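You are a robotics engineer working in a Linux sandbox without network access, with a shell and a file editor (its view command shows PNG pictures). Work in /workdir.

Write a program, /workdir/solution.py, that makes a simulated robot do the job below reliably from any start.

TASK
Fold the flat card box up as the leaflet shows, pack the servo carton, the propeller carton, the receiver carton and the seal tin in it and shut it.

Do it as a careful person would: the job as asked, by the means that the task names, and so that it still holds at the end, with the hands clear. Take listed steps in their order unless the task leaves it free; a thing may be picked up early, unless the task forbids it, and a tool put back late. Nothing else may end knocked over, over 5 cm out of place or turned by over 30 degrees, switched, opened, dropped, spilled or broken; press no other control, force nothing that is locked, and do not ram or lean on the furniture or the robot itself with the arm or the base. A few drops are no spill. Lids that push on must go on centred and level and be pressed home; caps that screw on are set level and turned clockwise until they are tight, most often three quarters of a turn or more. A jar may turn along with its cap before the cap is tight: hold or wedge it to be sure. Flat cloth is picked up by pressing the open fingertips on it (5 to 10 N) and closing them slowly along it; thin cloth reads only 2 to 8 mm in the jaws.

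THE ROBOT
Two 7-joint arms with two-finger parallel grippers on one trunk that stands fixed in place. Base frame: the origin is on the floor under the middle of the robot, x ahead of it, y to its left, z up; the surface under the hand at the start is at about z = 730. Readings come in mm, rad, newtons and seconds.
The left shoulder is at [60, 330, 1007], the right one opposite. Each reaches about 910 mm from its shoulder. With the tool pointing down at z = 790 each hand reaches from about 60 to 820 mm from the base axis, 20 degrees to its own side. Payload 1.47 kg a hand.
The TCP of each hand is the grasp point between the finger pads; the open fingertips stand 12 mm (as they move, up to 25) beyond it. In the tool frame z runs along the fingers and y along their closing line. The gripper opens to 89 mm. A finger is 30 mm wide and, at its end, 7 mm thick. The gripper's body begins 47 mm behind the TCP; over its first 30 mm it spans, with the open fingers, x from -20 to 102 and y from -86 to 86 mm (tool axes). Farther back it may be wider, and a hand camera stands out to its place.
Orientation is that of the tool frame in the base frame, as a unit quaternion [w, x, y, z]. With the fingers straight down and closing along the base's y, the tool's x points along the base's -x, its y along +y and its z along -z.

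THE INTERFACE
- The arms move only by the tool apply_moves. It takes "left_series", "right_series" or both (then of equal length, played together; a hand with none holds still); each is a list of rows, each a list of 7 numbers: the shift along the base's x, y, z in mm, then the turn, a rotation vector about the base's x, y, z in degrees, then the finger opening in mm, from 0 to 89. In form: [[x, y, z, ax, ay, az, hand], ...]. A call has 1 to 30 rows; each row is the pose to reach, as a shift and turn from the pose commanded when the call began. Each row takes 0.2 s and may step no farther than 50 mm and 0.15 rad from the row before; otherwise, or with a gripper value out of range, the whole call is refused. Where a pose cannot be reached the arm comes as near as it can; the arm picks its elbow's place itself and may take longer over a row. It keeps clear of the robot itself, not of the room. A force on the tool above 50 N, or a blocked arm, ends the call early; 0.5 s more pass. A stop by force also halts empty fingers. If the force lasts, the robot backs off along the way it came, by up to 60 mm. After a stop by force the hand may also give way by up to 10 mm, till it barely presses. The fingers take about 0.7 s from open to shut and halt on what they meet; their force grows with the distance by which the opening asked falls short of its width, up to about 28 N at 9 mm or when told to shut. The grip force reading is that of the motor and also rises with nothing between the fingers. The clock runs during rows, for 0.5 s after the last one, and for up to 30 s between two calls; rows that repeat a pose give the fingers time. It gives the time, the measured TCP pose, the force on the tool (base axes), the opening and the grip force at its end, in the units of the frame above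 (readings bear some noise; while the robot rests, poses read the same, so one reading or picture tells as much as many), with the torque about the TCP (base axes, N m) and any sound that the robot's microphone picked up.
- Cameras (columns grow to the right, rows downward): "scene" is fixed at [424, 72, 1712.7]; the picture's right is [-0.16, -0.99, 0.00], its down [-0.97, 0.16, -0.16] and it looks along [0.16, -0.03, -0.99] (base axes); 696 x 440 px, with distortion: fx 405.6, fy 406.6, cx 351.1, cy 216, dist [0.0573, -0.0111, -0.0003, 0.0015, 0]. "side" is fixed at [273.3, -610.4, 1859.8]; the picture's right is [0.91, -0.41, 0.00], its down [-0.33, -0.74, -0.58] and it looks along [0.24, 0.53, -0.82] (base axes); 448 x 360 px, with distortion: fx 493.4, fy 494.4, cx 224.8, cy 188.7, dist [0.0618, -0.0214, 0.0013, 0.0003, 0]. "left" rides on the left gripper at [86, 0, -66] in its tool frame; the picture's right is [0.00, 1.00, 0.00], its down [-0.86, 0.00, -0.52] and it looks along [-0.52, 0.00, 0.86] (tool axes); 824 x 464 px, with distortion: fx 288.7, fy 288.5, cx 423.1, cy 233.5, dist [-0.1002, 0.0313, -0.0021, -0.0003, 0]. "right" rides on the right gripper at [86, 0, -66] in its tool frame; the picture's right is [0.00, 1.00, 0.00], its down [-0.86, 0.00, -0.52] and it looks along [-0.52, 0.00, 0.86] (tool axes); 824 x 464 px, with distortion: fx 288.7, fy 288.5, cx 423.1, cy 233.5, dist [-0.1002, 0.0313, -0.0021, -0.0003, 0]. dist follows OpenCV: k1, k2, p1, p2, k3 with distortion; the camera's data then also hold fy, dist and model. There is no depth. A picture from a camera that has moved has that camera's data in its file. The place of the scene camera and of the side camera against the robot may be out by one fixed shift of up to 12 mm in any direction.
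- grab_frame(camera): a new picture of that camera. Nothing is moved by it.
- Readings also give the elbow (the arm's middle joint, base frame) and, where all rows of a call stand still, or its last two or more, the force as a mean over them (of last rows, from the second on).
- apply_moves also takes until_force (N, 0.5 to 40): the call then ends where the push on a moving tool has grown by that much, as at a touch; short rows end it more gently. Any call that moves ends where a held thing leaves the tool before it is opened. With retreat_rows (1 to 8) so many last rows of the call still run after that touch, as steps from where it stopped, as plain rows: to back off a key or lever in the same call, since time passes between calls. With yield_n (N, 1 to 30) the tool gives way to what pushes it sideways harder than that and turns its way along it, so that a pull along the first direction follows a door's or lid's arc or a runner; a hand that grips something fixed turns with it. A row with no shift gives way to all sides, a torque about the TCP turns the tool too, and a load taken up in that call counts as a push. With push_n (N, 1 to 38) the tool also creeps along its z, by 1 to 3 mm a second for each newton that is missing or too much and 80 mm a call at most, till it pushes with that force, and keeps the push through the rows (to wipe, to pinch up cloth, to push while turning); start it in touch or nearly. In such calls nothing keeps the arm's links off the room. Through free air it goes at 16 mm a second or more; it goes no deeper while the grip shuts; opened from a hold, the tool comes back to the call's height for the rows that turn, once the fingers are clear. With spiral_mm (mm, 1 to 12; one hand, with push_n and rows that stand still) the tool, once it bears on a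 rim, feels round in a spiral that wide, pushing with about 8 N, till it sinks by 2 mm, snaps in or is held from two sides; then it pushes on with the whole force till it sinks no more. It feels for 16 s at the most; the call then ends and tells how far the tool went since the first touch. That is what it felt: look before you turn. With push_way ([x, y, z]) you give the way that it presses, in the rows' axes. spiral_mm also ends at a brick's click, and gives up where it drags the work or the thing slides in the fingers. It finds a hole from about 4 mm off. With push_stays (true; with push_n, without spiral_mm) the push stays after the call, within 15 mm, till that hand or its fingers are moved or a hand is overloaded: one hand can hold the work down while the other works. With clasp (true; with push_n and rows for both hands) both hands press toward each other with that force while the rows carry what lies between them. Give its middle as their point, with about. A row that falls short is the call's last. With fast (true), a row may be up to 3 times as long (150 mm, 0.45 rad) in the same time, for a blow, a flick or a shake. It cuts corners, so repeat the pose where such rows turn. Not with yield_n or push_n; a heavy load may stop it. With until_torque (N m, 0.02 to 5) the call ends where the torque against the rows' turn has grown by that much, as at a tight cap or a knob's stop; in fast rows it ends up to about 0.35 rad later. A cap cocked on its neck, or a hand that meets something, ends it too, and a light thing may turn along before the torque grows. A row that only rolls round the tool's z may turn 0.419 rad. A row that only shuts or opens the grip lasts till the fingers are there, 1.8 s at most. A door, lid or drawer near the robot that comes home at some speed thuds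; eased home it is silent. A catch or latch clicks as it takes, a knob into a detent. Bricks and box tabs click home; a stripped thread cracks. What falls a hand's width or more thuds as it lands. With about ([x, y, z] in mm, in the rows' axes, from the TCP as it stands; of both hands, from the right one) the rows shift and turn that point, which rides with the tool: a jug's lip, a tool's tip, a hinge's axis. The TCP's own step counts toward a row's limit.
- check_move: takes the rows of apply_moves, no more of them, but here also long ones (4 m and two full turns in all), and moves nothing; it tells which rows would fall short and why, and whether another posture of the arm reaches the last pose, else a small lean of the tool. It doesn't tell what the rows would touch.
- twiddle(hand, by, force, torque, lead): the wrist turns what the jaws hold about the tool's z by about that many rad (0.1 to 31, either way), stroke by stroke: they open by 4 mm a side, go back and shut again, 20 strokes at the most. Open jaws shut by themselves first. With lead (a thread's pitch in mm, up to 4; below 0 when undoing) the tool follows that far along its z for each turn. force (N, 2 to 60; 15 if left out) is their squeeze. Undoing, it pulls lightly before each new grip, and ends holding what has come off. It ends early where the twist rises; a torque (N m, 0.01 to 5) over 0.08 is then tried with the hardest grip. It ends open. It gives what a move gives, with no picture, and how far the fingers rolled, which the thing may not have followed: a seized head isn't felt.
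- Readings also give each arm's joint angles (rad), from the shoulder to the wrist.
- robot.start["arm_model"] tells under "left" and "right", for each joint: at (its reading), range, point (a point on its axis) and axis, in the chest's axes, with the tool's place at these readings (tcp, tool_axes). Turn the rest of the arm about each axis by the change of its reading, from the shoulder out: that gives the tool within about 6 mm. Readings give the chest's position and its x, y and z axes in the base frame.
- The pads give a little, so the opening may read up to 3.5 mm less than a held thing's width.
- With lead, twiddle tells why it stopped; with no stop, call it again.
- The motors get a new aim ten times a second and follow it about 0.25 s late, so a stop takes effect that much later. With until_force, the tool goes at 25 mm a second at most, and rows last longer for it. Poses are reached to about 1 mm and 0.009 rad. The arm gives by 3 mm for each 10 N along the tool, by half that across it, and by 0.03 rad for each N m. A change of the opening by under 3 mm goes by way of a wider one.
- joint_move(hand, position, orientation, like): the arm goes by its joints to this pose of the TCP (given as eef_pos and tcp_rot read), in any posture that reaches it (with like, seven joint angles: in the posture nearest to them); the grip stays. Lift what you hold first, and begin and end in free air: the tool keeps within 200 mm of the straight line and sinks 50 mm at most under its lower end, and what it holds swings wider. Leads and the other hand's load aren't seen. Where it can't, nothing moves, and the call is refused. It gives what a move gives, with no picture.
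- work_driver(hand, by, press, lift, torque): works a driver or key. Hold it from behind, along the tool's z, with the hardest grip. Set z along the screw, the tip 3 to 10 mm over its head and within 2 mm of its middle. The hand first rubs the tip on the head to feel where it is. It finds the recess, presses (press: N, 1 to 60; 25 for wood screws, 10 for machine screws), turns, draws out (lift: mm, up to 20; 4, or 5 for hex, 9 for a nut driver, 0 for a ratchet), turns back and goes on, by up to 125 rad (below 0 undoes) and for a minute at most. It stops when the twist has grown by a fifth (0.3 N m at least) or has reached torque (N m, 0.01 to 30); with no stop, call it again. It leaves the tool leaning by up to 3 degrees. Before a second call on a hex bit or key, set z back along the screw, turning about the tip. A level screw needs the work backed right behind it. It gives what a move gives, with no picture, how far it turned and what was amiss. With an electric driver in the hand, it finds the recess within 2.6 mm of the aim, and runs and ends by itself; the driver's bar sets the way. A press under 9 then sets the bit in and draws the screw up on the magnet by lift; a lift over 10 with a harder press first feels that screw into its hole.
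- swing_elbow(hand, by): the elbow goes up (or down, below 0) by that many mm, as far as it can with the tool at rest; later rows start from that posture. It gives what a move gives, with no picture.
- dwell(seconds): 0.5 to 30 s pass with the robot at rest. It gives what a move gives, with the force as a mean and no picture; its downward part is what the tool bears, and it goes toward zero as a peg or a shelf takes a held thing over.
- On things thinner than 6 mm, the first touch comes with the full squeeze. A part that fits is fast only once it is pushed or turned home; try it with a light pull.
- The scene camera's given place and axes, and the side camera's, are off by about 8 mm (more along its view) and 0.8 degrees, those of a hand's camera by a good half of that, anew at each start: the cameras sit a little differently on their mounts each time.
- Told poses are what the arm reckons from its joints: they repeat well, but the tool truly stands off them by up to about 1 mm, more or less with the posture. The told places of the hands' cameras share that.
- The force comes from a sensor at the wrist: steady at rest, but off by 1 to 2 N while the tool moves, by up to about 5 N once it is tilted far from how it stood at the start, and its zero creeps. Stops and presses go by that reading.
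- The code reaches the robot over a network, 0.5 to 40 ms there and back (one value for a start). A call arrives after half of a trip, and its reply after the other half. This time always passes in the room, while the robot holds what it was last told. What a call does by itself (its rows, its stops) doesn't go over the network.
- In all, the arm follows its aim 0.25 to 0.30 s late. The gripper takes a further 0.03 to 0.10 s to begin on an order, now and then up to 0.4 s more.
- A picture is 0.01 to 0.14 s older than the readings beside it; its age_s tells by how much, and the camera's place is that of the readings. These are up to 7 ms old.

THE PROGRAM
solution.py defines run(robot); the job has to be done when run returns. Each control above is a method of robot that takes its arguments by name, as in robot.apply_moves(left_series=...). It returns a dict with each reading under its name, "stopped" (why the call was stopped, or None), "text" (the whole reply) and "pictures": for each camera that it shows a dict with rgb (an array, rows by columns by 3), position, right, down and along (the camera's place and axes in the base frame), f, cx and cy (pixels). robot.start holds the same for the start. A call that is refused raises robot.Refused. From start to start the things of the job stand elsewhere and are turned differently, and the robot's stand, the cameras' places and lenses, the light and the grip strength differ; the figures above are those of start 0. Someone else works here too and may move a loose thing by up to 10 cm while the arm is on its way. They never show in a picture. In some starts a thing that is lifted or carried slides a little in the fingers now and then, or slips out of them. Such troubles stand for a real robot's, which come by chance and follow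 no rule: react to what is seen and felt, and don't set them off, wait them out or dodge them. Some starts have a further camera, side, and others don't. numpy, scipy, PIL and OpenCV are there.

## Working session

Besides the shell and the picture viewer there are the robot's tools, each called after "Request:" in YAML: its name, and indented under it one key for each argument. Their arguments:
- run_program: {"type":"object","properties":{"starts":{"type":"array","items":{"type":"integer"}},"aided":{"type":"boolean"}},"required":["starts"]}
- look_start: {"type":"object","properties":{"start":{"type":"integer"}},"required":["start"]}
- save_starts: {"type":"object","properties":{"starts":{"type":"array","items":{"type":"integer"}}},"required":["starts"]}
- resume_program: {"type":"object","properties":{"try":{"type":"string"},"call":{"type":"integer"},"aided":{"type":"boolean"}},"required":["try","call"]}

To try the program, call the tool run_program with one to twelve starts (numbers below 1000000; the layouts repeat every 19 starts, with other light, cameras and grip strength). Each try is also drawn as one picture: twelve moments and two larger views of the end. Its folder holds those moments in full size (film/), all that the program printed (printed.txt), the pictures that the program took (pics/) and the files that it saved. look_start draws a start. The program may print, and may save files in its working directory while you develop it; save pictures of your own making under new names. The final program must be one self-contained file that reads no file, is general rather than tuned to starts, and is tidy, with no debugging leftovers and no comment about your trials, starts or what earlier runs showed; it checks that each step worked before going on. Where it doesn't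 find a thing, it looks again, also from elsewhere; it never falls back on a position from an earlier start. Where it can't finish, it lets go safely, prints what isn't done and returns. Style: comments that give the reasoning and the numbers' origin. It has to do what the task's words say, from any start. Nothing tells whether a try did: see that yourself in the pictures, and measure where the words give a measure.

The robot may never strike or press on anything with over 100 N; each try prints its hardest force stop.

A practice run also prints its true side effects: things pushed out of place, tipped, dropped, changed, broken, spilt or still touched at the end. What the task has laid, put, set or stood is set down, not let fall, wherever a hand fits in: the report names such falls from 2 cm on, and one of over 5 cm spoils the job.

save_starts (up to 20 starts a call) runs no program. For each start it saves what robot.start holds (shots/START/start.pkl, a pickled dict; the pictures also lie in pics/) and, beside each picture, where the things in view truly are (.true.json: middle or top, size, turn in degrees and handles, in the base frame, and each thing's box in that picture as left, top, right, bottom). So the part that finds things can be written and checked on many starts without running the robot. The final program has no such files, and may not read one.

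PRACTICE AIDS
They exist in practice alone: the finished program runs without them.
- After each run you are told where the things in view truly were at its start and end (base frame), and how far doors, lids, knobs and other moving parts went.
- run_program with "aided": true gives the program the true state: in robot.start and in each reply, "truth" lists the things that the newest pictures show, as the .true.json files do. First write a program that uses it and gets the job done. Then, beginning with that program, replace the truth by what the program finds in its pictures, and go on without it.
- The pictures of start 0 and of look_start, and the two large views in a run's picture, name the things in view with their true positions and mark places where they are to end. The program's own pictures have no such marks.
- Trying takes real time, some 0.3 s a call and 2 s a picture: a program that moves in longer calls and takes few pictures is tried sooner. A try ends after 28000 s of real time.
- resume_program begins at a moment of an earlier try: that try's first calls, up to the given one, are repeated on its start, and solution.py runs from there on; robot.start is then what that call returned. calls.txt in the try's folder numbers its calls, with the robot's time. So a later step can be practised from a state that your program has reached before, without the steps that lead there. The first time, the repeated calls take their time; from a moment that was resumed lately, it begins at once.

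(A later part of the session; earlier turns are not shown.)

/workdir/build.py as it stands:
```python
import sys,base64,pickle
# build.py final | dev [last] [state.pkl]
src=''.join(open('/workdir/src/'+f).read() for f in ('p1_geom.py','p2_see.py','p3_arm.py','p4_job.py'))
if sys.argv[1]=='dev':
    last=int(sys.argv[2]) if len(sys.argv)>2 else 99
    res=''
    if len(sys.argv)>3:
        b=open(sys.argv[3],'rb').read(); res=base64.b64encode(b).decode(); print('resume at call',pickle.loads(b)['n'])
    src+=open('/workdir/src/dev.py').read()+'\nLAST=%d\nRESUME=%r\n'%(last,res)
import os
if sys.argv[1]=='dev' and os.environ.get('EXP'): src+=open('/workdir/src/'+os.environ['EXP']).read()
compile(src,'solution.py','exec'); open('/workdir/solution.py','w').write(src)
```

Request:
resume_program:
  try: "051_start404"
  call: 378
  aided: true

```text
start 404: the program ran to its end; ended at 1075 s after 73 calls; force stops 0; side effects: none; picture: runs/053_start404/film.png
truly, at the start (base frame, mm): flat card box middle [424.0, 156.0, 731.0], turned -75.0 degrees; servo carton middle [282.0, -158.0, 740.0], turned 179.0 degrees; flat card box inside top [426.0, 156.0, 733.0], turned -75.0 degrees; propeller carton middle [406.0, -58.0, 739.0], turned -86.0 degrees; receiver carton middle [595.0, 0.0, 739.0], turned 20.0 degrees; seal tin middle [561.0, -84.0, 739.0], turned -161.0 degrees; flat card box back wall middle [522.0, 182.0, 731.0], turned to -0.0 degrees (shut 90.0, open 0.0); flat card box right side middle [453.0, 52.0, 731.0], turned to 0.0 degrees (shut 90.0, open 0.0); flat card box front wall middle [327.0, 130.0, 731.0], turned to -0.0 degrees (shut 90.0, open 0.0); flat card box left side middle [396.0, 260.0, 731.0], turned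 to 0.0 degrees (shut 90.0, open 0.0); flat card box right back ear middle [549.0, 78.0, 731.0], turned to 0.0 degrees (shut 90.0, open 0.0); flat card box wall top middle [301.0, 123.0, 731.0], turned to 0.0 degrees (shut 90.0, open 0.0); flat card box left back ear middle [493.0, 286.0, 731.0], turned to 0.0 degrees (shut 90.0, open 0.0); flat card box right front ear middle [354.0, 25.0, 731.0], turned to -0.0 degrees (shut 90.0, open 0.0); flat card box left front ear middle [297.0, 234.0, 731.0], turned to -0.0 degrees (shut 90.0, open 0.0); flat card box inner wall middle [275.0, 116.0, 731.0], turned to 0.0 degrees (shut 90.0, open 0.0)
truly, at the end (base frame, mm): flat card box middle [421.0, 110.0, 731.0], turned -90.0 degrees; servo carton middle [393.0, 144.0, 743.0], turned 179.0 degrees; flat card box inside top [423.0, 110.0, 733.0], turned -90.0 degrees; propeller carton middle [452.0, 146.0, 742.0], turned -91.0 degrees; receiver carton middle [392.0, 80.0, 742.0], turned -1.0 degrees; seal tin middle [451.0, 76.0, 742.0], turned 168.0 degrees; flat card box right lid wing middle [424.0, 31.0, 762.0], turned to 93.1 degrees (shut 90.0, open 0.0); flat card box left lid wing middle [425.0, 188.0, 762.0], turned to 93.3 degrees (shut 90.0, open 0.0); flat card box right side middle [420.0, 26.0, 756.0], turned to 89.3 degrees (shut 90.0, open 0.0); flat card box left side middle [421.0, 194.0, 756.0], turned to 89.7 degrees (shut 90.0, open 0.0); flat card box lid middle [428.0, 110.0, 781.0], turned to 91.7 degrees (shut 90.0, open 0.0); flat card box right back ear middle [494.0, 52.0, 756.0], turned to 89.4 degrees (shut 90.0, open 0.0); flat card box left back ear middle [495.0, 167.0, 756.0], turned to 89.4 degrees (shut 90.0, open 0.0); flat card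 box right front ear middle [347.0, 55.0, 756.0], turned to 89.6 degrees (shut 90.0, open 0.0); flat card box left front ear middle [348.0, 165.0, 756.0], turned to 89.6 degrees (shut 90.0, open 0.0); blue test plug middle [437.0, 367.0, 736.0], turned 90.0 degrees
truly, parts that move: flat card box back wall turns from 90 (shut) to 0 (open) degrees: -0 at the start, -0.2 to 91.3 on the way, 87.3 at the end; flat card box right side turns from 90 (shut) to 0 (open) degrees: 0 at the start, 0 to 147 on the way, 89.3 at the end; flat card box front wall turns from 90 (shut) to 0 (open) degrees: -0 at the start, -0 to 90.6 on the way, 89.4 at the end; flat card box left side turns from 90 (shut) to 0 (open) degrees: 0 at the start, 0 to 148.5 on the way, 89.7 at the end; flat card box right back ear turns from 90 (shut) to 0 (open) degrees: 0 at the start, -29.3 to 151.2 on the way, 89.4 at the end; flat card box wall top turns from 90 (shut) to 0 (open) degrees: 0 at the start, 0 to 98.2 on the way, 85.2 at the end; flat card box left back ear turns from 90 (shut) to 0 (open) degrees: 0 at the start, -36.3 to 150.2 on the way, 89.4 at the end; flat card box right front ear turns from 90 (shut) to 0 (open) degrees: -0 at the start, -29.3 to 151.4 on the way, 89.6 at the end
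ALL DONE
end calls 451 t=1074 real 183 (421,110,0) t0 LS=90 RS=89 FW=89 BW=87 LBE=89 LFE=90 RFE=90 RBE=89 WT=85 IW=94 LID=92 FL=88 LW=93 RW=93
```

```bash
cd /workdir && python3 build.py final && python3 -m py_compile solution.py && awk 'length>130' solution.py | wc -l && wc solution.py && cp solution.py good/sol_054_final.py && rm -rf good/src_054 && cp -r src good/src_054 && grep -n "open(\|pickle\|truth" solution.py | head
```

```text
0
 1507 10367 81734 solution.py
```

Request:
run_program:
  starts: [76,77,78,79,80,81,82,83,84,85,86,87]

```text
start 76: the program ran to its end; ended at 1066 s after 456 calls; force stops 0; side effects: none; picture: runs/054_start76/film.png
truly, at the start (base frame, mm): flat card box middle [508.0, 117.0, 731.0], turned -85.0 degrees; servo carton middle [469.0, -164.0, 740.0], turned -42.0 degrees; flat card box inside top [510.0, 117.0, 733.0], turned -85.0 degrees; propeller carton middle [607.0, -109.0, 739.0], turned -103.0 degrees; receiver carton middle [793.0, -35.0, 739.0], turned 106.0 degrees; seal tin middle [678.0, -80.0, 739.0], turned 170.0 degrees; flat card box left front ear middle [396.0, 216.0, 731.0], turned to -0.0 degrees (shut 90.0, open 0.0); flat card box left side middle [498.0, 225.0, 731.0], turned to 0.0 degrees (shut 90.0, open 0.0); flat card box front wall middle [408.0, 108.0, 731.0], turned to -0.0 degrees (shut 90.0, open 0.0); flat card box wall top middle [380.0, 106.0, 731.0], turned to -0.0 degrees (shut 90.0, open 0.0); flat card box inner wall middle [353.0, 103.0, 731.0], turned to 0.0 degrees (shut 90.0, open 0.0); blue test lead middle [442.0, 391.0, 733.0]; flat card box left back ear middle [598.0, 234.0, 731.0], turned to 0.0 degrees (shut 90.0, open 0.0); blue test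 plug middle [537.0, 367.0, 736.0], turned 90.0 degrees; flat card box right front ear middle [416.0, 0.0, 731.0], turned to -0.0 degrees (shut 90.0, open 0.0); flat card box back wall middle [608.0, 126.0, 731.0], turned to -0.0 degrees (shut 90.0, open 0.0)
truly, at the end (base frame, mm): flat card box middle [425.0, 110.0, 731.0], turned -90.0 degrees; servo carton middle [399.0, 143.0, 743.0], turned 0.0 degrees; flat card box inside top [427.0, 110.0, 733.0], turned -90.0 degrees; propeller carton middle [457.0, 147.0, 742.0], turned -90.0 degrees; receiver carton middle [398.0, 78.0, 742.0], turned 0.0 degrees; seal tin middle [456.0, 76.0, 742.0], turned 144.0 degrees; flat card box right lid wing middle [429.0, 31.0, 761.0], turned to 91.2 degrees (shut 90.0, open 0.0); flat card box left lid wing middle [429.0, 188.0, 761.0], turned to 93.4 degrees (shut 90.0, open 0.0); flat card box right side middle [425.0, 25.0, 756.0], turned to 89.3 degrees (shut 90.0, open 0.0); flat card box left side middle [425.0, 194.0, 756.0], turned to 89.7 degrees (shut 90.0, open 0.0); flat card box right back ear middle [499.0, 52.0, 756.0], turned to 89.4 degrees (shut 90.0, open 0.0); flat card box lid middle [432.0, 110.0, 780.0], turned to 92.4 degrees (shut 90.0, open 0.0); flat card box left back ear middle [499.0, 167.0, 756.0], turned to 89.4 degrees (shut 90.0, open 0.0); flat card box right front ear middle [352.0, 55.0, 756.0], turned to 89.6 degrees (shut 90.0, open 0.0); flat card box left front ear middle [352.0, 165.0, 756.0], turned to 89.6 degrees (shut 90.0, open 0.0); flat card box wall top middle [352.0, 110.0, 780.0], turned to 82.8 degrees (shut 90.0, open 0.0)
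truly, parts that move: flat card box left front ear turns from 90 (shut) to 0 (open) degrees: -0 at the start, -27.9 to 149.2 on the way, 89.6 at the end; flat card box left side turns from 90 (shut) to 0 (open) degrees: 0 at the start, 0 to 146.6 on the way, 89.7 at the end; flat card box front wall turns from 90 (shut) to 0 (open) degrees: -0 at the start, -0 to 90.6 on the way, 89.4 at the end; flat card box wall top turns from 90 (shut) to 0 (open) degrees: -0 at the start, -0 to 83.9 on the way, 82.8 at the end; flat card box inner wall turns from 90 (shut) to 0 (open) degrees: 0 at the start, 0 to 117.9 on the way, 96.3 at the end; flat card box left back ear turns from 90 (shut) to 0 (open) degrees: 0 at the start, -27.9 to 152.1 on the way, 89.4 at the end; flat card box right front ear turns from 90 (shut) to 0 (open) degrees: -0 at the start, -27.9 to 150.1 on the way, 89.6 at the end; flat card box back wall turns from 90 (shut) to 0 (open) degrees: -0 at the start, -0.3 to 90.5 on the way, 87.4 at the end
Trying again: stopped in row 16 (right hand): the held thing left the tool; the commanded pose is now the measured one
The box is folded, packed and shut.

start 77: the program ran to its end; ended at 964 s after 418 calls; force stops 0; side effects: none; picture: runs/054_start77/film.png
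truly, at the start (base frame, mm): flat card box middle [379.0, 185.0, 731.0], turned -65.0 degrees; servo carton middle [433.0, -2.0, 740.0], turned -69.0 degrees; flat card box inside top [381.0, 186.0, 733.0], turned -65.0 degrees; propeller carton middle [681.0, 26.0, 739.0], turned -57.0 degrees; receiver carton middle [455.0, -104.0, 739.0], turned -79.0 degrees; seal tin middle [568.0, -75.0, 739.0], turned 131.0 degrees; flat card box left side middle [334.0, 284.0, 731.0], turned to -0.0 degrees (shut 90.0, open 0.0); flat card box left back ear middle [425.0, 325.0, 731.0], turned to 0.0 degrees (shut 90.0, open 0.0); flat card box back wall middle [471.0, 228.0, 731.0], turned to -0.0 degrees (shut 90.0, open 0.0); flat card box left front ear middle [241.0, 241.0, 731.0], turned to -0.0 degrees (shut 90.0, open 0.0); blue test plug middle [437.0, 417.0, 736.0], turned 90.0 degrees; flat card box front wall middle [288.0, 143.0, 731.0], turned to -0.0 degrees (shut 90.0, open 0.0); flat card box left lid wing middle [519.0, 358.0, 731.0], turned to 0.0 degrees (shut 90.0, open 0.0); blue test lead middle [342.0, 441.0, 733.0]; flat card box wall top middle [263.0, 132.0, 731.0], turned to -0.0 degrees (shut 90.0, open 0.0); flat card box lid middle [557.0, 268.0, 731.0], turned to 0.0 degrees (shut 90.0, open 0.0)
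truly, at the end (base frame, mm): flat card box middle [421.0, 109.0, 731.0], turned -91.0 degrees; servo carton middle [394.0, 142.0, 743.0], turned 179.0 degrees; flat card box inside top [423.0, 109.0, 733.0], turned -91.0 degrees; propeller carton middle [452.0, 75.0, 742.0], turned -91.0 degrees; receiver carton middle [391.0, 80.0, 742.0], turned 180.0 degrees; seal tin middle [452.0, 145.0, 742.0], turned 101.0 degrees; flat card box right lid wing middle [424.0, 29.0, 761.0], turned to 90.1 degrees (shut 90.0, open 0.0); flat card box left lid wing middle [426.0, 187.0, 761.0], turned to 93.0 degrees (shut 90.0, open 0.0); flat card box right side middle [420.0, 25.0, 756.0], turned to 89.6 degrees (shut 90.0, open 0.0); flat card box left side middle [422.0, 193.0, 756.0], turned to 89.6 degrees (shut 90.0, open 0.0); flat card box right back ear middle [494.0, 51.0, 756.0], turned to 89.6 degrees (shut 90.0, open 0.0); flat card box lid middle [428.0, 109.0, 779.0], turned to 92.9 degrees (shut 90.0, open 0.0); flat card box left back ear middle [495.0, 165.0, 756.0], turned to 89.4 degrees (shut 90.0, open 0.0); flat card box right front ear middle [347.0, 55.0, 756.0], turned to 89.6 degrees (shut 90.0, open 0.0); flat card box left front ear middle [348.0, 165.0, 756.0], turned to 89.6 degrees (shut 90.0, open 0.0); flat card box wall top middle [347.0, 110.0, 780.0], turned to 87.5 degrees (shut 90.0, open 0.0)
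truly, parts that move: flat card box left side turns from 90 (shut) to 0 (open) degrees: -0 at the start, -0 to 147 on the way, 89.6 at the end; flat card box left back ear turns from 90 (shut) to 0 (open) degrees: 0 at the start, -29.4 to 152.3 on the way, 89.4 at the end; flat card box back wall turns from 90 (shut) to 0 (open) degrees: -0 at the start, -0.2 to 90.5 on the way, 87.4 at the end; flat card box left front ear turns from 90 (shut) to 0 (open) degrees: -0 at the start, -29.5 to 148 on the way, 89.6 at the end; flat card box front wall turns from 90 (shut) to 0 (open) degrees: -0 at the start, -0 to 90.5 on the way, 89.4 at the end; flat card box left lid wing turns from 90 (shut) to 0 (open) degrees: 0 at the start, 0 to 155.4 on the way, 93 at the end; flat card box wall top turns from 90 (shut) to 0 (open) degrees: -0 at the start, -0 to 98 on the way, 87.5 at the end; flat card box lid turns from 90 (shut) to 0 (open) degrees: 0 at the start, -0.3 to 92.9 on the way, 92.9 at the end
The box is folded, packed and shut.

start 78: the program ran to its end; ended at 914 s after 393 calls; force stops 0; side effects: none; picture: runs/054_start78/film.png
truly, at the start (base frame, mm): flat card box middle [426.0, 51.0, 731.0], turned -115.0 degrees; servo carton middle [343.0, -259.0, 740.0], turned -4.0 degrees; flat card box inside top [428.0, 50.0, 733.0], turned -115.0 degrees; propeller carton middle [467.0, -161.0, 739.0], turned 172.0 degrees; receiver carton middle [529.0, -191.0, 739.0], turned -86.0 degrees; seal tin middle [675.0, -186.0, 739.0], turned 40.0 degrees; flat card box left side middle [471.0, 149.0, 731.0], turned to 0.0 degrees (shut 90.0, open 0.0); flat card box left front ear middle [378.0, 192.0, 731.0], turned to -0.0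 degrees (shut 90.0, open 0.0); flat card box front wall middle [335.0, 93.0, 731.0], turned to -0.0 degrees (shut 90.0, open 0.0); flat card box left back ear middle [562.0, 107.0, 731.0], turned to 0.0 degrees (shut 90.0, open 0.0); flat card box back wall middle [518.0, 9.0, 731.0], turned to -0.0 degrees (shut 90.0, open 0.0); flat card box wall top middle [310.0, 104.0, 731.0], turned to -0.0 degrees (shut 90.0, open 0.0); flat card box inner wall middle [285.0, 116.0, 731.0], turned to 0.0 degrees (shut 90.0, open 0.0); flat card box right side middle [381.0, -47.0, 731.0], turned to 0.0 degrees (shut 90.0, open 0.0); blue test plug middle [437.0, 317.0, 736.0], turned 90.0 degrees; flat card box right front ear middle [288.0, -4.0, 731.0], turned to -0.0 degrees (shut 90.0, open 0.0)
truly, at the end (base frame, mm): flat card box middle [427.0, 51.0, 731.0], turned -90.0 degrees; servo carton middle [400.0, 20.0, 743.0], turned 0.0 degrees; flat card box inside top [429.0, 51.0, 733.0], turned -90.0 degrees; propeller carton middle [460.0, 87.0, 742.0], turned 180.0 degrees; receiver carton middle [401.0, 84.0, 742.0], turned -180.0 degrees; seal tin middle [459.0, 17.0, 742.0], turned 33.0 degrees; flat card box left lid wing middle [431.0, 129.0, 761.0], turned to 92.9 degrees (shut 90.0, open 0.0); flat card box right lid wing middle [431.0, -28.0, 761.0], turned to 91.5 degrees (shut 90.0, open 0.0); flat card box left side middle [427.0, 135.0, 756.0], turned to 89.5 degrees (shut 90.0, open 0.0); flat card box right side middle [427.0, -33.0, 756.0], turned to 89.8 degrees (shut 90.0, open 0.0); flat card box left back ear middle [501.0, 108.0, 756.0], turned to 89.4 degrees (shut 90.0, open 0.0); flat card box right back ear middle [501.0, -6.0, 756.0],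 turned to 89.4 degrees (shut 90.0, open 0.0); flat card box left front ear middle [354.0, 106.0, 756.0], turned to 89.6 degrees (shut 90.0, open 0.0); flat card box lid middle [434.0, 51.0, 779.0], turned to 93.1 degrees (shut 90.0, open 0.0); flat card box right front ear middle [354.0, -4.0, 756.0], turned to 89.6 degrees (shut 90.0, open 0.0); flat card box wall top middle [354.0, 51.0, 780.0], turned to 84.7 degrees (shut 90.0, open 0.0)
truly, parts that move: flat card box left side turns from 90 (shut) to 0 (open) degrees: 0 at the start, 0 to 147.4 on the way, 89.5 at the end; flat card box left front ear turns from 90 (shut) to 0 (open) degrees: -0 at the start, -31.5 to 151.9 on the way, 89.6 at the end; flat card box front wall turns from 90 (shut) to 0 (open) degrees: -0 at the start, -0 to 90.6 on the way, 89.4 at the end; flat card box left back ear turns from 90 (shut) to 0 (open) degrees: 0 at the start, -31.4 to 151.6 on the way, 89.4 at the end; flat card box back wall turns from 90 (shut) to 0 (open) degrees: -0 at the start, -0.3 to 90.5 on the way, 87.4 at the end; flat card box wall top turns from 90 (shut) to 0 (open) degrees: -0 at the start, -0 to 98.3 on the way, 84.7 at the end; flat card box inner wall turns from 90 (shut) to 0 (open) degrees: 0 at the start, 0 to 109.6 on the way, 94.4 at the end; flat card box right side turns from 90 (shut) to 0 (open) degrees: 0 at the start, 0 to 146 on the way, 89.8 at the end
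The box is folded, packed and shut.

start 79: the program ran to its end; ended at 930 s after 410 calls; force stops 0; side effects: none; picture: runs/054_start79/film.png
truly, at the start (base frame, mm): flat card box middle [399.0, 28.0, 731.0], turned -99.0 degrees; servo carton middle [384.0, -225.0, 740.0], turned 179.0 degrees; flat card box inside top [401.0, 28.0, 733.0], turned -99.0 degrees; propeller carton middle [438.0, -156.0, 739.0], turned -107.0 degrees; receiver carton middle [551.0, -195.0, 739.0], turned 49.0 degrees; seal tin middle [712.0, -149.0, 739.0], turned -67.0 degrees; flat card box right back ear middle [482.0, -94.0, 731.0], turned to 0.0 degrees (shut 90.0, open 0.0); club t-shirt middle [567.0, -534.0, 732.0], its own corners (two of the hem, then the upper outer ends) [[321.0, -389.0, 732.0], [350.0, -720.0, 732.0], [703.0, -776.0, 733.0], [659.0, -273.0, 733.0]], the middle of its top edge [768.0, -516.0, 732.0], 100% lying open; flat card box right lid wing middle [581.0, -99.0, 731.0], turned to 0.0 degrees (shut 90.0, open 0.0); flat card box left side middle [416.0, 135.0, 731.0], turned to 0.0 degrees (shut 90.0, open 0.0); flat card box left front ear middle [315.0, 151.0, 731.0], turned to -0.0 degrees (shut 90.0, open 0.0); flat card box front wall middle [300.0, 44.0, 731.0], turned to -0.0 degrees (shut 90.0, open 0.0); flat card box right side middle [383.0, -79.0, 731.0], turned to 0.0 degrees (shut 90.0, open 0.0); flat card box wall top middle [273.0, 48.0, 731.0], turned to -0.0 degrees (shut 90.0, open 0.0); flat card box left back ear middle [515.0, 119.0, 731.0], turned to 0.0 degrees (shut 90.0, open 0.0); flat card box inner wall middle [246.0, 52.0, 731.0], turned to -0.0 degrees (shut 90.0, open 0.0)
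truly, at the end (base frame, mm): flat card box middle [424.0, 29.0, 731.0], turned -90.0 degrees; servo carton middle [396.0, 63.0, 743.0], turned 180.0 degrees; flat card box inside top [425.0, 29.0, 733.0], turned -90.0 degrees; propeller carton middle [455.0, 65.0, 742.0], turned -91.0 degrees; receiver carton middle [395.0, -1.0, 742.0], turned 0.0 degrees; seal tin middle [453.0, -5.0, 742.0], turned -77.0 degrees; flat card box right lid wing middle [427.0, -50.0, 760.0], turned to 91.1 degrees (shut 90.0, open 0.0); flat card box left lid wing middle [428.0, 107.0, 760.0], turned to 92.7 degrees (shut 90.0, open 0.0); flat card box right side middle [423.0, -55.0, 756.0], turned to 89.6 degrees (shut 90.0, open 0.0); flat card box left side middle [424.0, 113.0, 756.0], turned to 89.8 degrees (shut 90.0, open 0.0); flat card box right back ear middle [497.0, -29.0, 756.0], turned to 89.4 degrees (shut 90.0, open 0.0); flat card box lid middle [431.0, 29.0, 779.0], turned to 93.1 degrees (shut 90.0, open 0.0); flat card box left back ear middle [497.0, 85.0, 756.0], turned to 89.4 degrees (shut 90.0, open 0.0); flat card box right front ear middle [350.0, -26.0, 756.0], turned to 89.6 degrees (shut 90.0, open 0.0); flat card box left front ear middle [351.0, 84.0, 756.0], turned to 89.6 degrees (shut 90.0, open 0.0); blue test plug middle [487.0, 267.0, 736.0], turned 90.0 degrees
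truly, parts that move: flat card box right back ear turns from 90 (shut) to 0 (open) degrees: 0 at the start, -33 to 151.3 on the way, 89.4 at the end; flat card box right lid wing turns from 90 (shut) to 0 (open) degrees: 0 at the start, 0 to 152.5 on the way, 91.1 at the end; flat card box left side turns from 90 (shut) to 0 (open) degrees: 0 at the start, 0 to 146.7 on the way, 89.8 at the end; flat card box left front ear turns from 90 (shut) to 0 (open) degrees: -0 at the start, -28.1 to 151.6 on the way, 89.6 at the end; flat card box front wall turns from 90 (shut) to 0 (open) degrees: -0 at the start, -0 to 90.6 on the way, 89.4 at the end; flat card box right side turns from 90 (shut) to 0 (open) degrees: 0 at the start, 0 to 147.8 on the way, 89.6 at the end; flat card box wall top turns from 90 (shut) to 0 (open) degrees: -0 at the start, -0 to 97.5 on the way, 87 at the end; flat card box left back ear turns from 90 (shut) to 0 (open) degrees: 0 at the start, -28.1 to 152.4 on the way, 89.4 at the end
The box is folded, packed and shut.

start 80: the program ran to its end; ended at 946 s after 403 calls; force stops 0; side effects: none; picture: runs/054_start80/film.png
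truly, at the start (base frame, mm): flat card box middle [508.0, 176.0, 731.0], turned -105.0 degrees; servo carton middle [407.0, -118.0, 740.0], turned 108.0 degrees; flat card box inside top [509.0, 175.0, 733.0], turned -105.0 degrees; propeller carton middle [385.0, -25.0, 739.0], turned -137.0 degrees; receiver carton middle [323.0, 44.0, 739.0], turned -178.0 degrees; seal tin middle [614.0, -42.0, 739.0], turned -70.0 degrees; flat card box left side middle [536.0, 280.0, 731.0], turned to 0.0 degrees (shut 90.0, open 0.0); flat card box front wall middle [410.0, 202.0, 731.0], turned to -0.0 degrees (shut 90.0, open 0.0); flat card box left front ear middle [437.0, 307.0, 731.0], turned to -0.0 degrees (shut 90.0, open 0.0); flat card box wall top middle [384.0, 209.0, 731.0], turned to -0.0 degrees (shut 90.0, open 0.0); flat card box inner wall middle [358.0, 216.0, 731.0], turned to 0.0 degrees (shut 90.0, open 0.0); flat card box back wall middle [605.0, 150.0, 731.0], turned to -0.0 degrees (shut 90.0, open 0.0); flat card box right side middle [480.0, 71.0, 731.0], turned to 0.0 degrees (shut 90.0, open 0.0); flat card box left back ear middle [632.0, 254.0, 731.0], turned to 0.0 degrees (shut 90.0, open 0.0); flat card box right front ear middle [381.0, 98.0, 731.0], turned to -0.0 degrees (shut 90.0, open 0.0); blue test plug middle [487.0, 417.0, 736.0], turned 90.0 degrees
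truly, at the end (base frame, mm): flat card box middle [424.0, 110.0, 731.0], turned -90.0 degrees; servo carton middle [397.0, 80.0, 743.0], turned -1.0 degrees; flat card box inside top [426.0, 110.0, 733.0], turned -90.0 degrees; propeller carton middle [457.0, 144.0, 742.0], turned 179.0 degrees; receiver carton middle [398.0, 143.0, 742.0], turned 180.0 degrees; seal tin middle [456.0, 76.0, 742.0], turned -96.0 degrees; flat card box left lid wing middle [429.0, 189.0, 761.0], turned to 92.1 degrees (shut 90.0, open 0.0); flat card box right lid wing middle [428.0, 31.0, 761.0], turned to 92.0 degrees (shut 90.0, open 0.0); flat card box left side middle [425.0, 194.0, 756.0], turned to 89.9 degrees (shut 90.0, open 0.0); flat card box right side middle [424.0, 26.0, 756.0], turned to 89.4 degrees (shut 90.0, open 0.0); flat card box left back ear middle [498.0, 167.0, 756.0], turned to 89.4 degrees (shut 90.0, open 0.0); flat card box right back ear middle [498.0, 52.0, 756.0], turned to 89.4 degrees (shut 90.0, open 0.0); flat card box lid middle [432.0, 110.0, 779.0], turned to 92.6 degrees (shut 90.0, open 0.0); flat card box left front ear middle [351.0, 165.0, 756.0], turned to 89.6 degrees (shut 90.0, open 0.0); flat card box right front ear middle [351.0, 55.0, 756.0], turned to 89.6 degrees (shut 90.0, open 0.0); flat card box wall top middle [351.0, 110.0, 780.0], turned to 84.8 degrees (shut 90.0, open 0.0)
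truly, parts that move: flat card box left side turns from 90 (shut) to 0 (open) degrees: 0 at the start, 0 to 147.3 on the way, 89.9 at the end; flat card box front wall turns from 90 (shut) to 0 (open) degrees: -0 at the start, -0 to 90.6 on the way, 89.4 at the end; flat card box left front ear turns from 90 (shut) to 0 (open) degrees: -0 at the start, -31 to 150.3 on the way, 89.6 at the end; flat card box wall top turns from 90 (shut) to 0 (open) degrees: -0 at the start, -0 to 98 on the way, 84.8 at the end; flat card box inner wall turns from 90 (shut) to 0 (open) degrees: 0 at the start, 0 to 109 on the way, 94.3 at the end; flat card box back wall turns from 90 (shut) to 0 (open) degrees: -0 at the start, -0.1 to 90.5 on the way, 87.4 at the end; flat card box right side turns from 90 (shut) to 0 (open) degrees: 0 at the start, 0 to 145.3 on the way, 89.4 at the end; flat card box left back ear turns from 90 (shut) to 0 (open) degrees: 0 at the start, -30.9 to 149.9 on the way, 89.4 at the end
The box is folded, packed and shut.

start 81: the program ran to its end; ended at 928 s after 402 calls; force stops 0; side effects: none; picture: runs/054_start81/film.png
truly, at the start (base frame, mm): flat card box middle [424.0, 156.0, 731.0], turned -75.0 degrees; servo carton middle [282.0, -158.0, 740.0], turned 179.0 degrees; flat card box inside top [426.0, 156.0, 733.0], turned -75.0 degrees; propeller carton middle [406.0, -58.0, 739.0], turned -86.0 degrees; receiver carton middle [595.0, 0.0, 739.0], turned 20.0 degrees; seal tin middle [561.0, -84.0, 739.0], turned -161.0 degrees; flat card box back wall middle [522.0, 182.0, 731.0], turned to -0.0 degrees (shut 90.0, open 0.0); flat card box left back ear middle [493.0, 286.0, 731.0], turned to 0.0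 degrees (shut 90.0, open 0.0); flat card box left side middle [396.0, 260.0, 731.0], turned to 0.0 degrees (shut 90.0, open 0.0); flat card box lid middle [614.0, 207.0, 731.0], turned to 0.0 degrees (shut 90.0, open 0.0); flat card box left lid wing middle [591.0, 302.0, 731.0], turned to 0.0 degrees (shut 90.0, open 0.0); blue test plug middle [437.0, 367.0, 736.0], turned 90.0 degrees; flat card box right back ear middle [549.0, 78.0, 731.0], turned to 0.0 degrees (shut 90.0, open 0.0); flat card box right side middle [453.0, 52.0, 731.0], turned to 0.0 degrees (shut 90.0, open 0.0); flat card box front wall middle [327.0, 130.0, 731.0], turned to -0.0 degrees (shut 90.0, open 0.0); flat card box left front ear middle [297.0, 234.0, 731.0], turned to -0.0 degrees (shut 90.0, open 0.0)
truly, at the end (base frame, mm): flat card box middle [422.0, 110.0, 731.0], turned -90.0 degrees; servo carton middle [395.0, 144.0, 743.0], turned 179.0 degrees; flat card box inside top [424.0, 110.0, 733.0], turned -90.0 degrees; propeller carton middle [453.0, 146.0, 742.0], turned -91.0 degrees; receiver carton middle [394.0, 80.0, 742.0], turned 0.0 degrees; seal tin middle [452.0, 76.0, 742.0], turned 168.0 degrees; flat card box right lid wing middle [426.0, 31.0, 760.0], turned to 91.3 degrees (shut 90.0, open 0.0); flat card box left lid wing middle [427.0, 189.0, 760.0], turned to 93.3 degrees (shut 90.0, open 0.0); flat card box right side middle [422.0, 26.0, 756.0], turned to 90.3 degrees (shut 90.0, open 0.0); flat card box left side middle [422.0, 194.0, 756.0], turned to 89.9 degrees (shut 90.0, open 0.0); flat card box right back ear middle [495.0, 53.0, 755.0], turned to 89.4 degrees (shut 90.0, open 0.0); flat card box left back ear middle [496.0, 167.0, 756.0],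 turned to 89.4 degrees (shut 90.0, open 0.0); flat card box lid middle [429.0, 110.0, 779.0], turned to 93.2 degrees (shut 90.0, open 0.0); flat card box right front ear middle [348.0, 56.0, 755.0], turned to 89.6 degrees (shut 90.0, open 0.0); flat card box left front ear middle [349.0, 165.0, 756.0], turned to 89.6 degrees (shut 90.0, open 0.0); blue test plug middle [437.0, 367.0, 736.0], turned 90.0 degrees
truly, parts that move: flat card box back wall turns from 90 (shut) to 0 (open) degrees: -0 at the start, -0.4 to 90.5 on the way, 87.4 at the end; flat card box left back ear turns from 90 (shut) to 0 (open) degrees: 0 at the start, -34.4 to 154.7 on the way, 89.4 at the end; flat card box left side turns from 90 (shut) to 0 (open) degrees: 0 at the start, 0 to 148.1 on the way, 89.9 at the end; flat card box lid turns from 90 (shut) to 0 (open) degrees: 0 at the start, -0.6 to 93.2 on the way, 93.2 at the end; flat card box left lid wing turns from 90 (shut) to 0 (open) degrees: 0 at the start, 0 to 156 on the way, 93.3 at the end; flat card box right back ear turns from 90 (shut) to 0 (open) degrees: 0 at the start, -28 to 154.3 on the way, 89.4 at the end; flat card box right side turns from 90 (shut) to 0 (open) degrees: 0 at the start, 0 to 146.7 on the way, 90.3 at the end; flat card box front wall turns from 90 (shut) to 0 (open) degrees: -0 at the start, -0 to 90.5 on the way, 89.4 at the end
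The box is folded, packed and shut.

start 82: the program ran to its end; ended at 925 s after 396 calls; force stops 0; side effects: none; picture: runs/054_start82/film.png
truly, at the start (base frame, mm): flat card box middle [447.0, 163.0, 731.0], turned -96.0 degrees; servo carton middle [294.0, -159.0, 740.0], turned 65.0 degrees; flat card box inside top [449.0, 163.0, 733.0], turned -96.0 degrees; propeller carton middle [355.0, -16.0, 739.0], turned -174.0 degrees; receiver carton middle [474.0, -173.0, 739.0], turned 169.0 degrees; seal tin middle [563.0, -130.0, 739.0], turned 88.0 degrees; flat card box front wall middle [347.0, 175.0, 731.0], turned to -0.0 degrees (shut 90.0, open 0.0); flat card box left side middle [459.0, 271.0, 731.0], turned to 0.0 degrees (shut 90.0, open 0.0); flat card box wall top middle [320.0, 178.0, 731.0], turned to -0.0 degrees (shut 90.0, open 0.0); flat card box right side middle [435.0, 56.0, 731.0], turned to 0.0 degrees (shut 90.0, open 0.0); flat card box back wall middle [547.0, 152.0, 731.0], turned to -0.0 degrees (shut 90.0, open 0.0); flat card box left front ear middle [357.0, 282.0, 731.0], turned to -0.0 degrees (shut 90.0, open 0.0); flat card box inner wall middle [293.0, 181.0, 731.0], turned to -0.0 degrees (shut 90.0, open 0.0); flat card box right front ear middle [333.0, 68.0, 731.0], turned to -0.0 degrees (shut 90.0, open 0.0); flat card box left back ear middle [559.0, 259.0, 731.0], turned to 0.0 degrees (shut 90.0, open 0.0); flat card box right back ear middle [534.0, 45.0, 731.0], turned to 0.0 degrees (shut 90.0, open 0.0)
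truly, at the end (base frame, mm): flat card box middle [425.0, 110.0, 731.0], turned -90.0 degrees; servo carton middle [399.0, 142.0, 743.0], turned 0.0 degrees; flat card box inside top [426.0, 110.0, 733.0], turned -90.0 degrees; propeller carton middle [457.0, 144.0, 742.0], turned -179.0 degrees; receiver carton middle [397.0, 78.0, 742.0], turned 180.0 degrees; flat card box left lid wing middle [428.0, 189.0, 762.0], turned to 92.2 degrees (shut 90.0, open 0.0); flat card box right lid wing middle [429.0, 31.0, 762.0], turned to 92.2 degrees (shut 90.0, open 0.0); flat card box left side middle [424.0, 194.0, 756.0], turned to 89.5 degrees (shut 90.0, open 0.0); flat card box right side middle [425.0, 25.0, 756.0], turned to 89.2 degrees (shut 90.0, open 0.0); flat card box left back ear middle [498.0, 167.0, 756.0], turned to 89.4 degrees (shut 90.0, open 0.0); flat card box lid middle [432.0, 110.0, 780.0], turned to 92.0 degrees (shut 90.0, open 0.0); flat card box right back ear middle [499.0, 53.0, 756.0], turned to 89.4 degrees (shut 90.0, open 0.0); flat card box left front ear middle [351.0, 164.0, 756.0], turned to 89.6 degrees (shut 90.0, open 0.0); flat card box right front ear middle [352.0, 54.0, 756.0], turned to 89.6 degrees (shut 90.0, open 0.0); flat card box wall top middle [351.0, 109.0, 780.0], turned to 85.4 degrees (shut 90.0, open 0.0); blue test plug middle [437.0, 367.0, 736.0], turned 90.0 degrees
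truly, parts that move: flat card box front wall turns from 90 (shut) to 0 (open) degrees: -0 at the start, -0 to 90.5 on the way, 89.4 at the end; flat card box left side turns from 90 (shut) to 0 (open) degrees: 0 at the start, 0 to 147.8 on the way, 89.5 at the end; flat card box wall top turns from 90 (shut) to 0 (open) degrees: -0 at the start, -0 to 98 on the way, 85.4 at the end; flat card box right side turns from 90 (shut) to 0 (open) degrees: 0 at the start, 0 to 146.5 on the way, 89.2 at the end; flat card box back wall turns from 90 (shut) to 0 (open) degrees: -0 at the start, -0.2 to 90.5 on the way, 87.3 at the end; flat card box left front ear turns from 90 (shut) to 0 (open) degrees: -0 at the start, -33.2 to 148.4 on the way, 89.6 at the end; flat card box inner wall turns from 90 (shut) to 0 (open) degrees: -0 at the start, -0 to 109.8 on the way, 93.7 at the end; flat card box right front ear turns from 90 (shut) to 0 (open) degrees: -0 at the start, -27.9 to 153.7 on the way, 89.6 at the end
The box is folded, packed and shut.

start 83: the program ran to its end; ended at 967 s after 415 calls; force stops 0; side effects: none; picture: runs/054_start83/film.png
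truly, at the start (base frame, mm): flat card box middle [498.0, 75.0, 731.0], turned -103.0 degrees; servo carton middle [376.0, -257.0, 740.0], turned -18.0 degrees; flat card box inside top [500.0, 75.0, 733.0], turned -103.0 degrees; propeller carton middle [422.0, -117.0, 739.0], turned -89.0 degrees; receiver carton middle [484.0, -111.0, 739.0], turned -82.0 degrees; seal tin middle [632.0, -196.0, 739.0], turned 23.0 degrees; flat card box back wall middle [597.0, 52.0, 731.0], turned to -0.0 degrees (shut 90.0, open 0.0); flat card box left side middle [523.0, 180.0, 731.0], turned to 0.0 degrees (shut 90.0, open 0.0); flat card box left back ear middle [621.0, 157.0, 731.0], turned to 0.0 degrees (shut 90.0, open 0.0); flat card box front wall middle [400.0, 98.0, 731.0], turned to -0.0 degrees (shut 90.0, open 0.0); flat card box right side middle [474.0, -30.0, 731.0], turned to 0.0 degrees (shut 90.0, open 0.0); flat card box right back ear middle [572.0, -53.0, 731.0], turned to 0.0 degrees (shut 90.0, open 0.0); flat card box wall top middle [374.0, 104.0, 731.0], turned to -0.0 degrees (shut 90.0, open 0.0); flat card box left front ear middle [423.0, 203.0, 731.0], turned to -0.0 degrees (shut 90.0, open 0.0); flat card box lid middle [690.0, 31.0, 731.0], turned to 0.0 degrees (shut 90.0, open 0.0); blue test plug middle [487.0, 267.0, 736.0], turned 90.0 degrees
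truly, at the end (base frame, mm): flat card box middle [425.0, 74.0, 731.0], turned -90.0 degrees; servo carton middle [399.0, 42.0, 743.0], turned 0.0 degrees; flat card box inside top [427.0, 74.0, 733.0], turned -90.0 degrees; propeller carton middle [457.0, 109.0, 742.0], turned -90.0 degrees; receiver carton middle [399.0, 106.0, 742.0], turned -180.0 degrees; seal tin middle [458.0, 39.0, 742.0], turned 6.0 degrees; flat card box left lid wing middle [429.0, 152.0, 761.0], turned to 94.9 degrees (shut 90.0, open 0.0); flat card box right lid wing middle [430.0, -4.0, 761.0], turned to 93.0 degrees (shut 90.0, open 0.0); flat card box left side middle [425.0, 158.0, 756.0], turned to 89.8 degrees (shut 90.0, open 0.0); flat card box right side middle [425.0, -10.0, 756.0], turned to 90.0 degrees (shut 90.0, open 0.0); blue test plug middle [487.0, 267.0, 736.0], turned 90.0 degrees; flat card box left back ear middle [499.0, 131.0, 756.0], turned to 89.4 degrees (shut 90.0, open 0.0); flat card box right back ear middle [499.0, 17.0, 755.0], turned to 89.4 degrees (shut 90.0, open 0.0); flat card box lid middle [432.0, 74.0, 779.0], turned to 93.0 degrees (shut 90.0, open 0.0); flat card box left front ear middle [352.0, 129.0, 756.0], turned to 89.6 degrees (shut 90.0, open 0.0); flat card box right front ear middle [352.0, 19.0, 756.0], turned to 89.6 degrees (shut 90.0, open 0.0)
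truly, parts that move: flat card box back wall turns from 90 (shut) to 0 (open) degrees: -0 at the start, -0.1 to 90.5 on the way, 87.4 at the end; flat card box left side turns from 90 (shut) to 0 (open) degrees: 0 at the start, 0 to 147.8 on the way, 89.8 at the end; flat card box left back ear turns from 90 (shut) to 0 (open) degrees: 0 at the start, -33.3 to 151.4 on the way, 89.4 at the end; flat card box front wall turns from 90 (shut) to 0 (open) degrees: -0 at the start, -0 to 90.6 on the way, 89.4 at the end; flat card box right side turns from 90 (shut) to 0 (open) degrees: 0 at the start, 0 to 146.5 on the way, 90 at the end; flat card box right back ear turns from 90 (shut) to 0 (open) degrees: 0 at the start, -27.9 to 152 on the way, 89.4 at the end; flat card box wall top turns from 90 (shut) to 0 (open) degrees: -0 at the start, -0 to 98.3 on the way, 88.8 at the end; flat card box left front ear turns from 90 (shut) to 0 (open) degrees: -0 at the start, -33.3 to 149.1 on the way, 89.6 at the end
The box is folded, packed and shut.

start 84: the program ran to its end; ended at 999 s after 431 calls; force stops 0; side effects: none; picture: runs/054_start84/film.png
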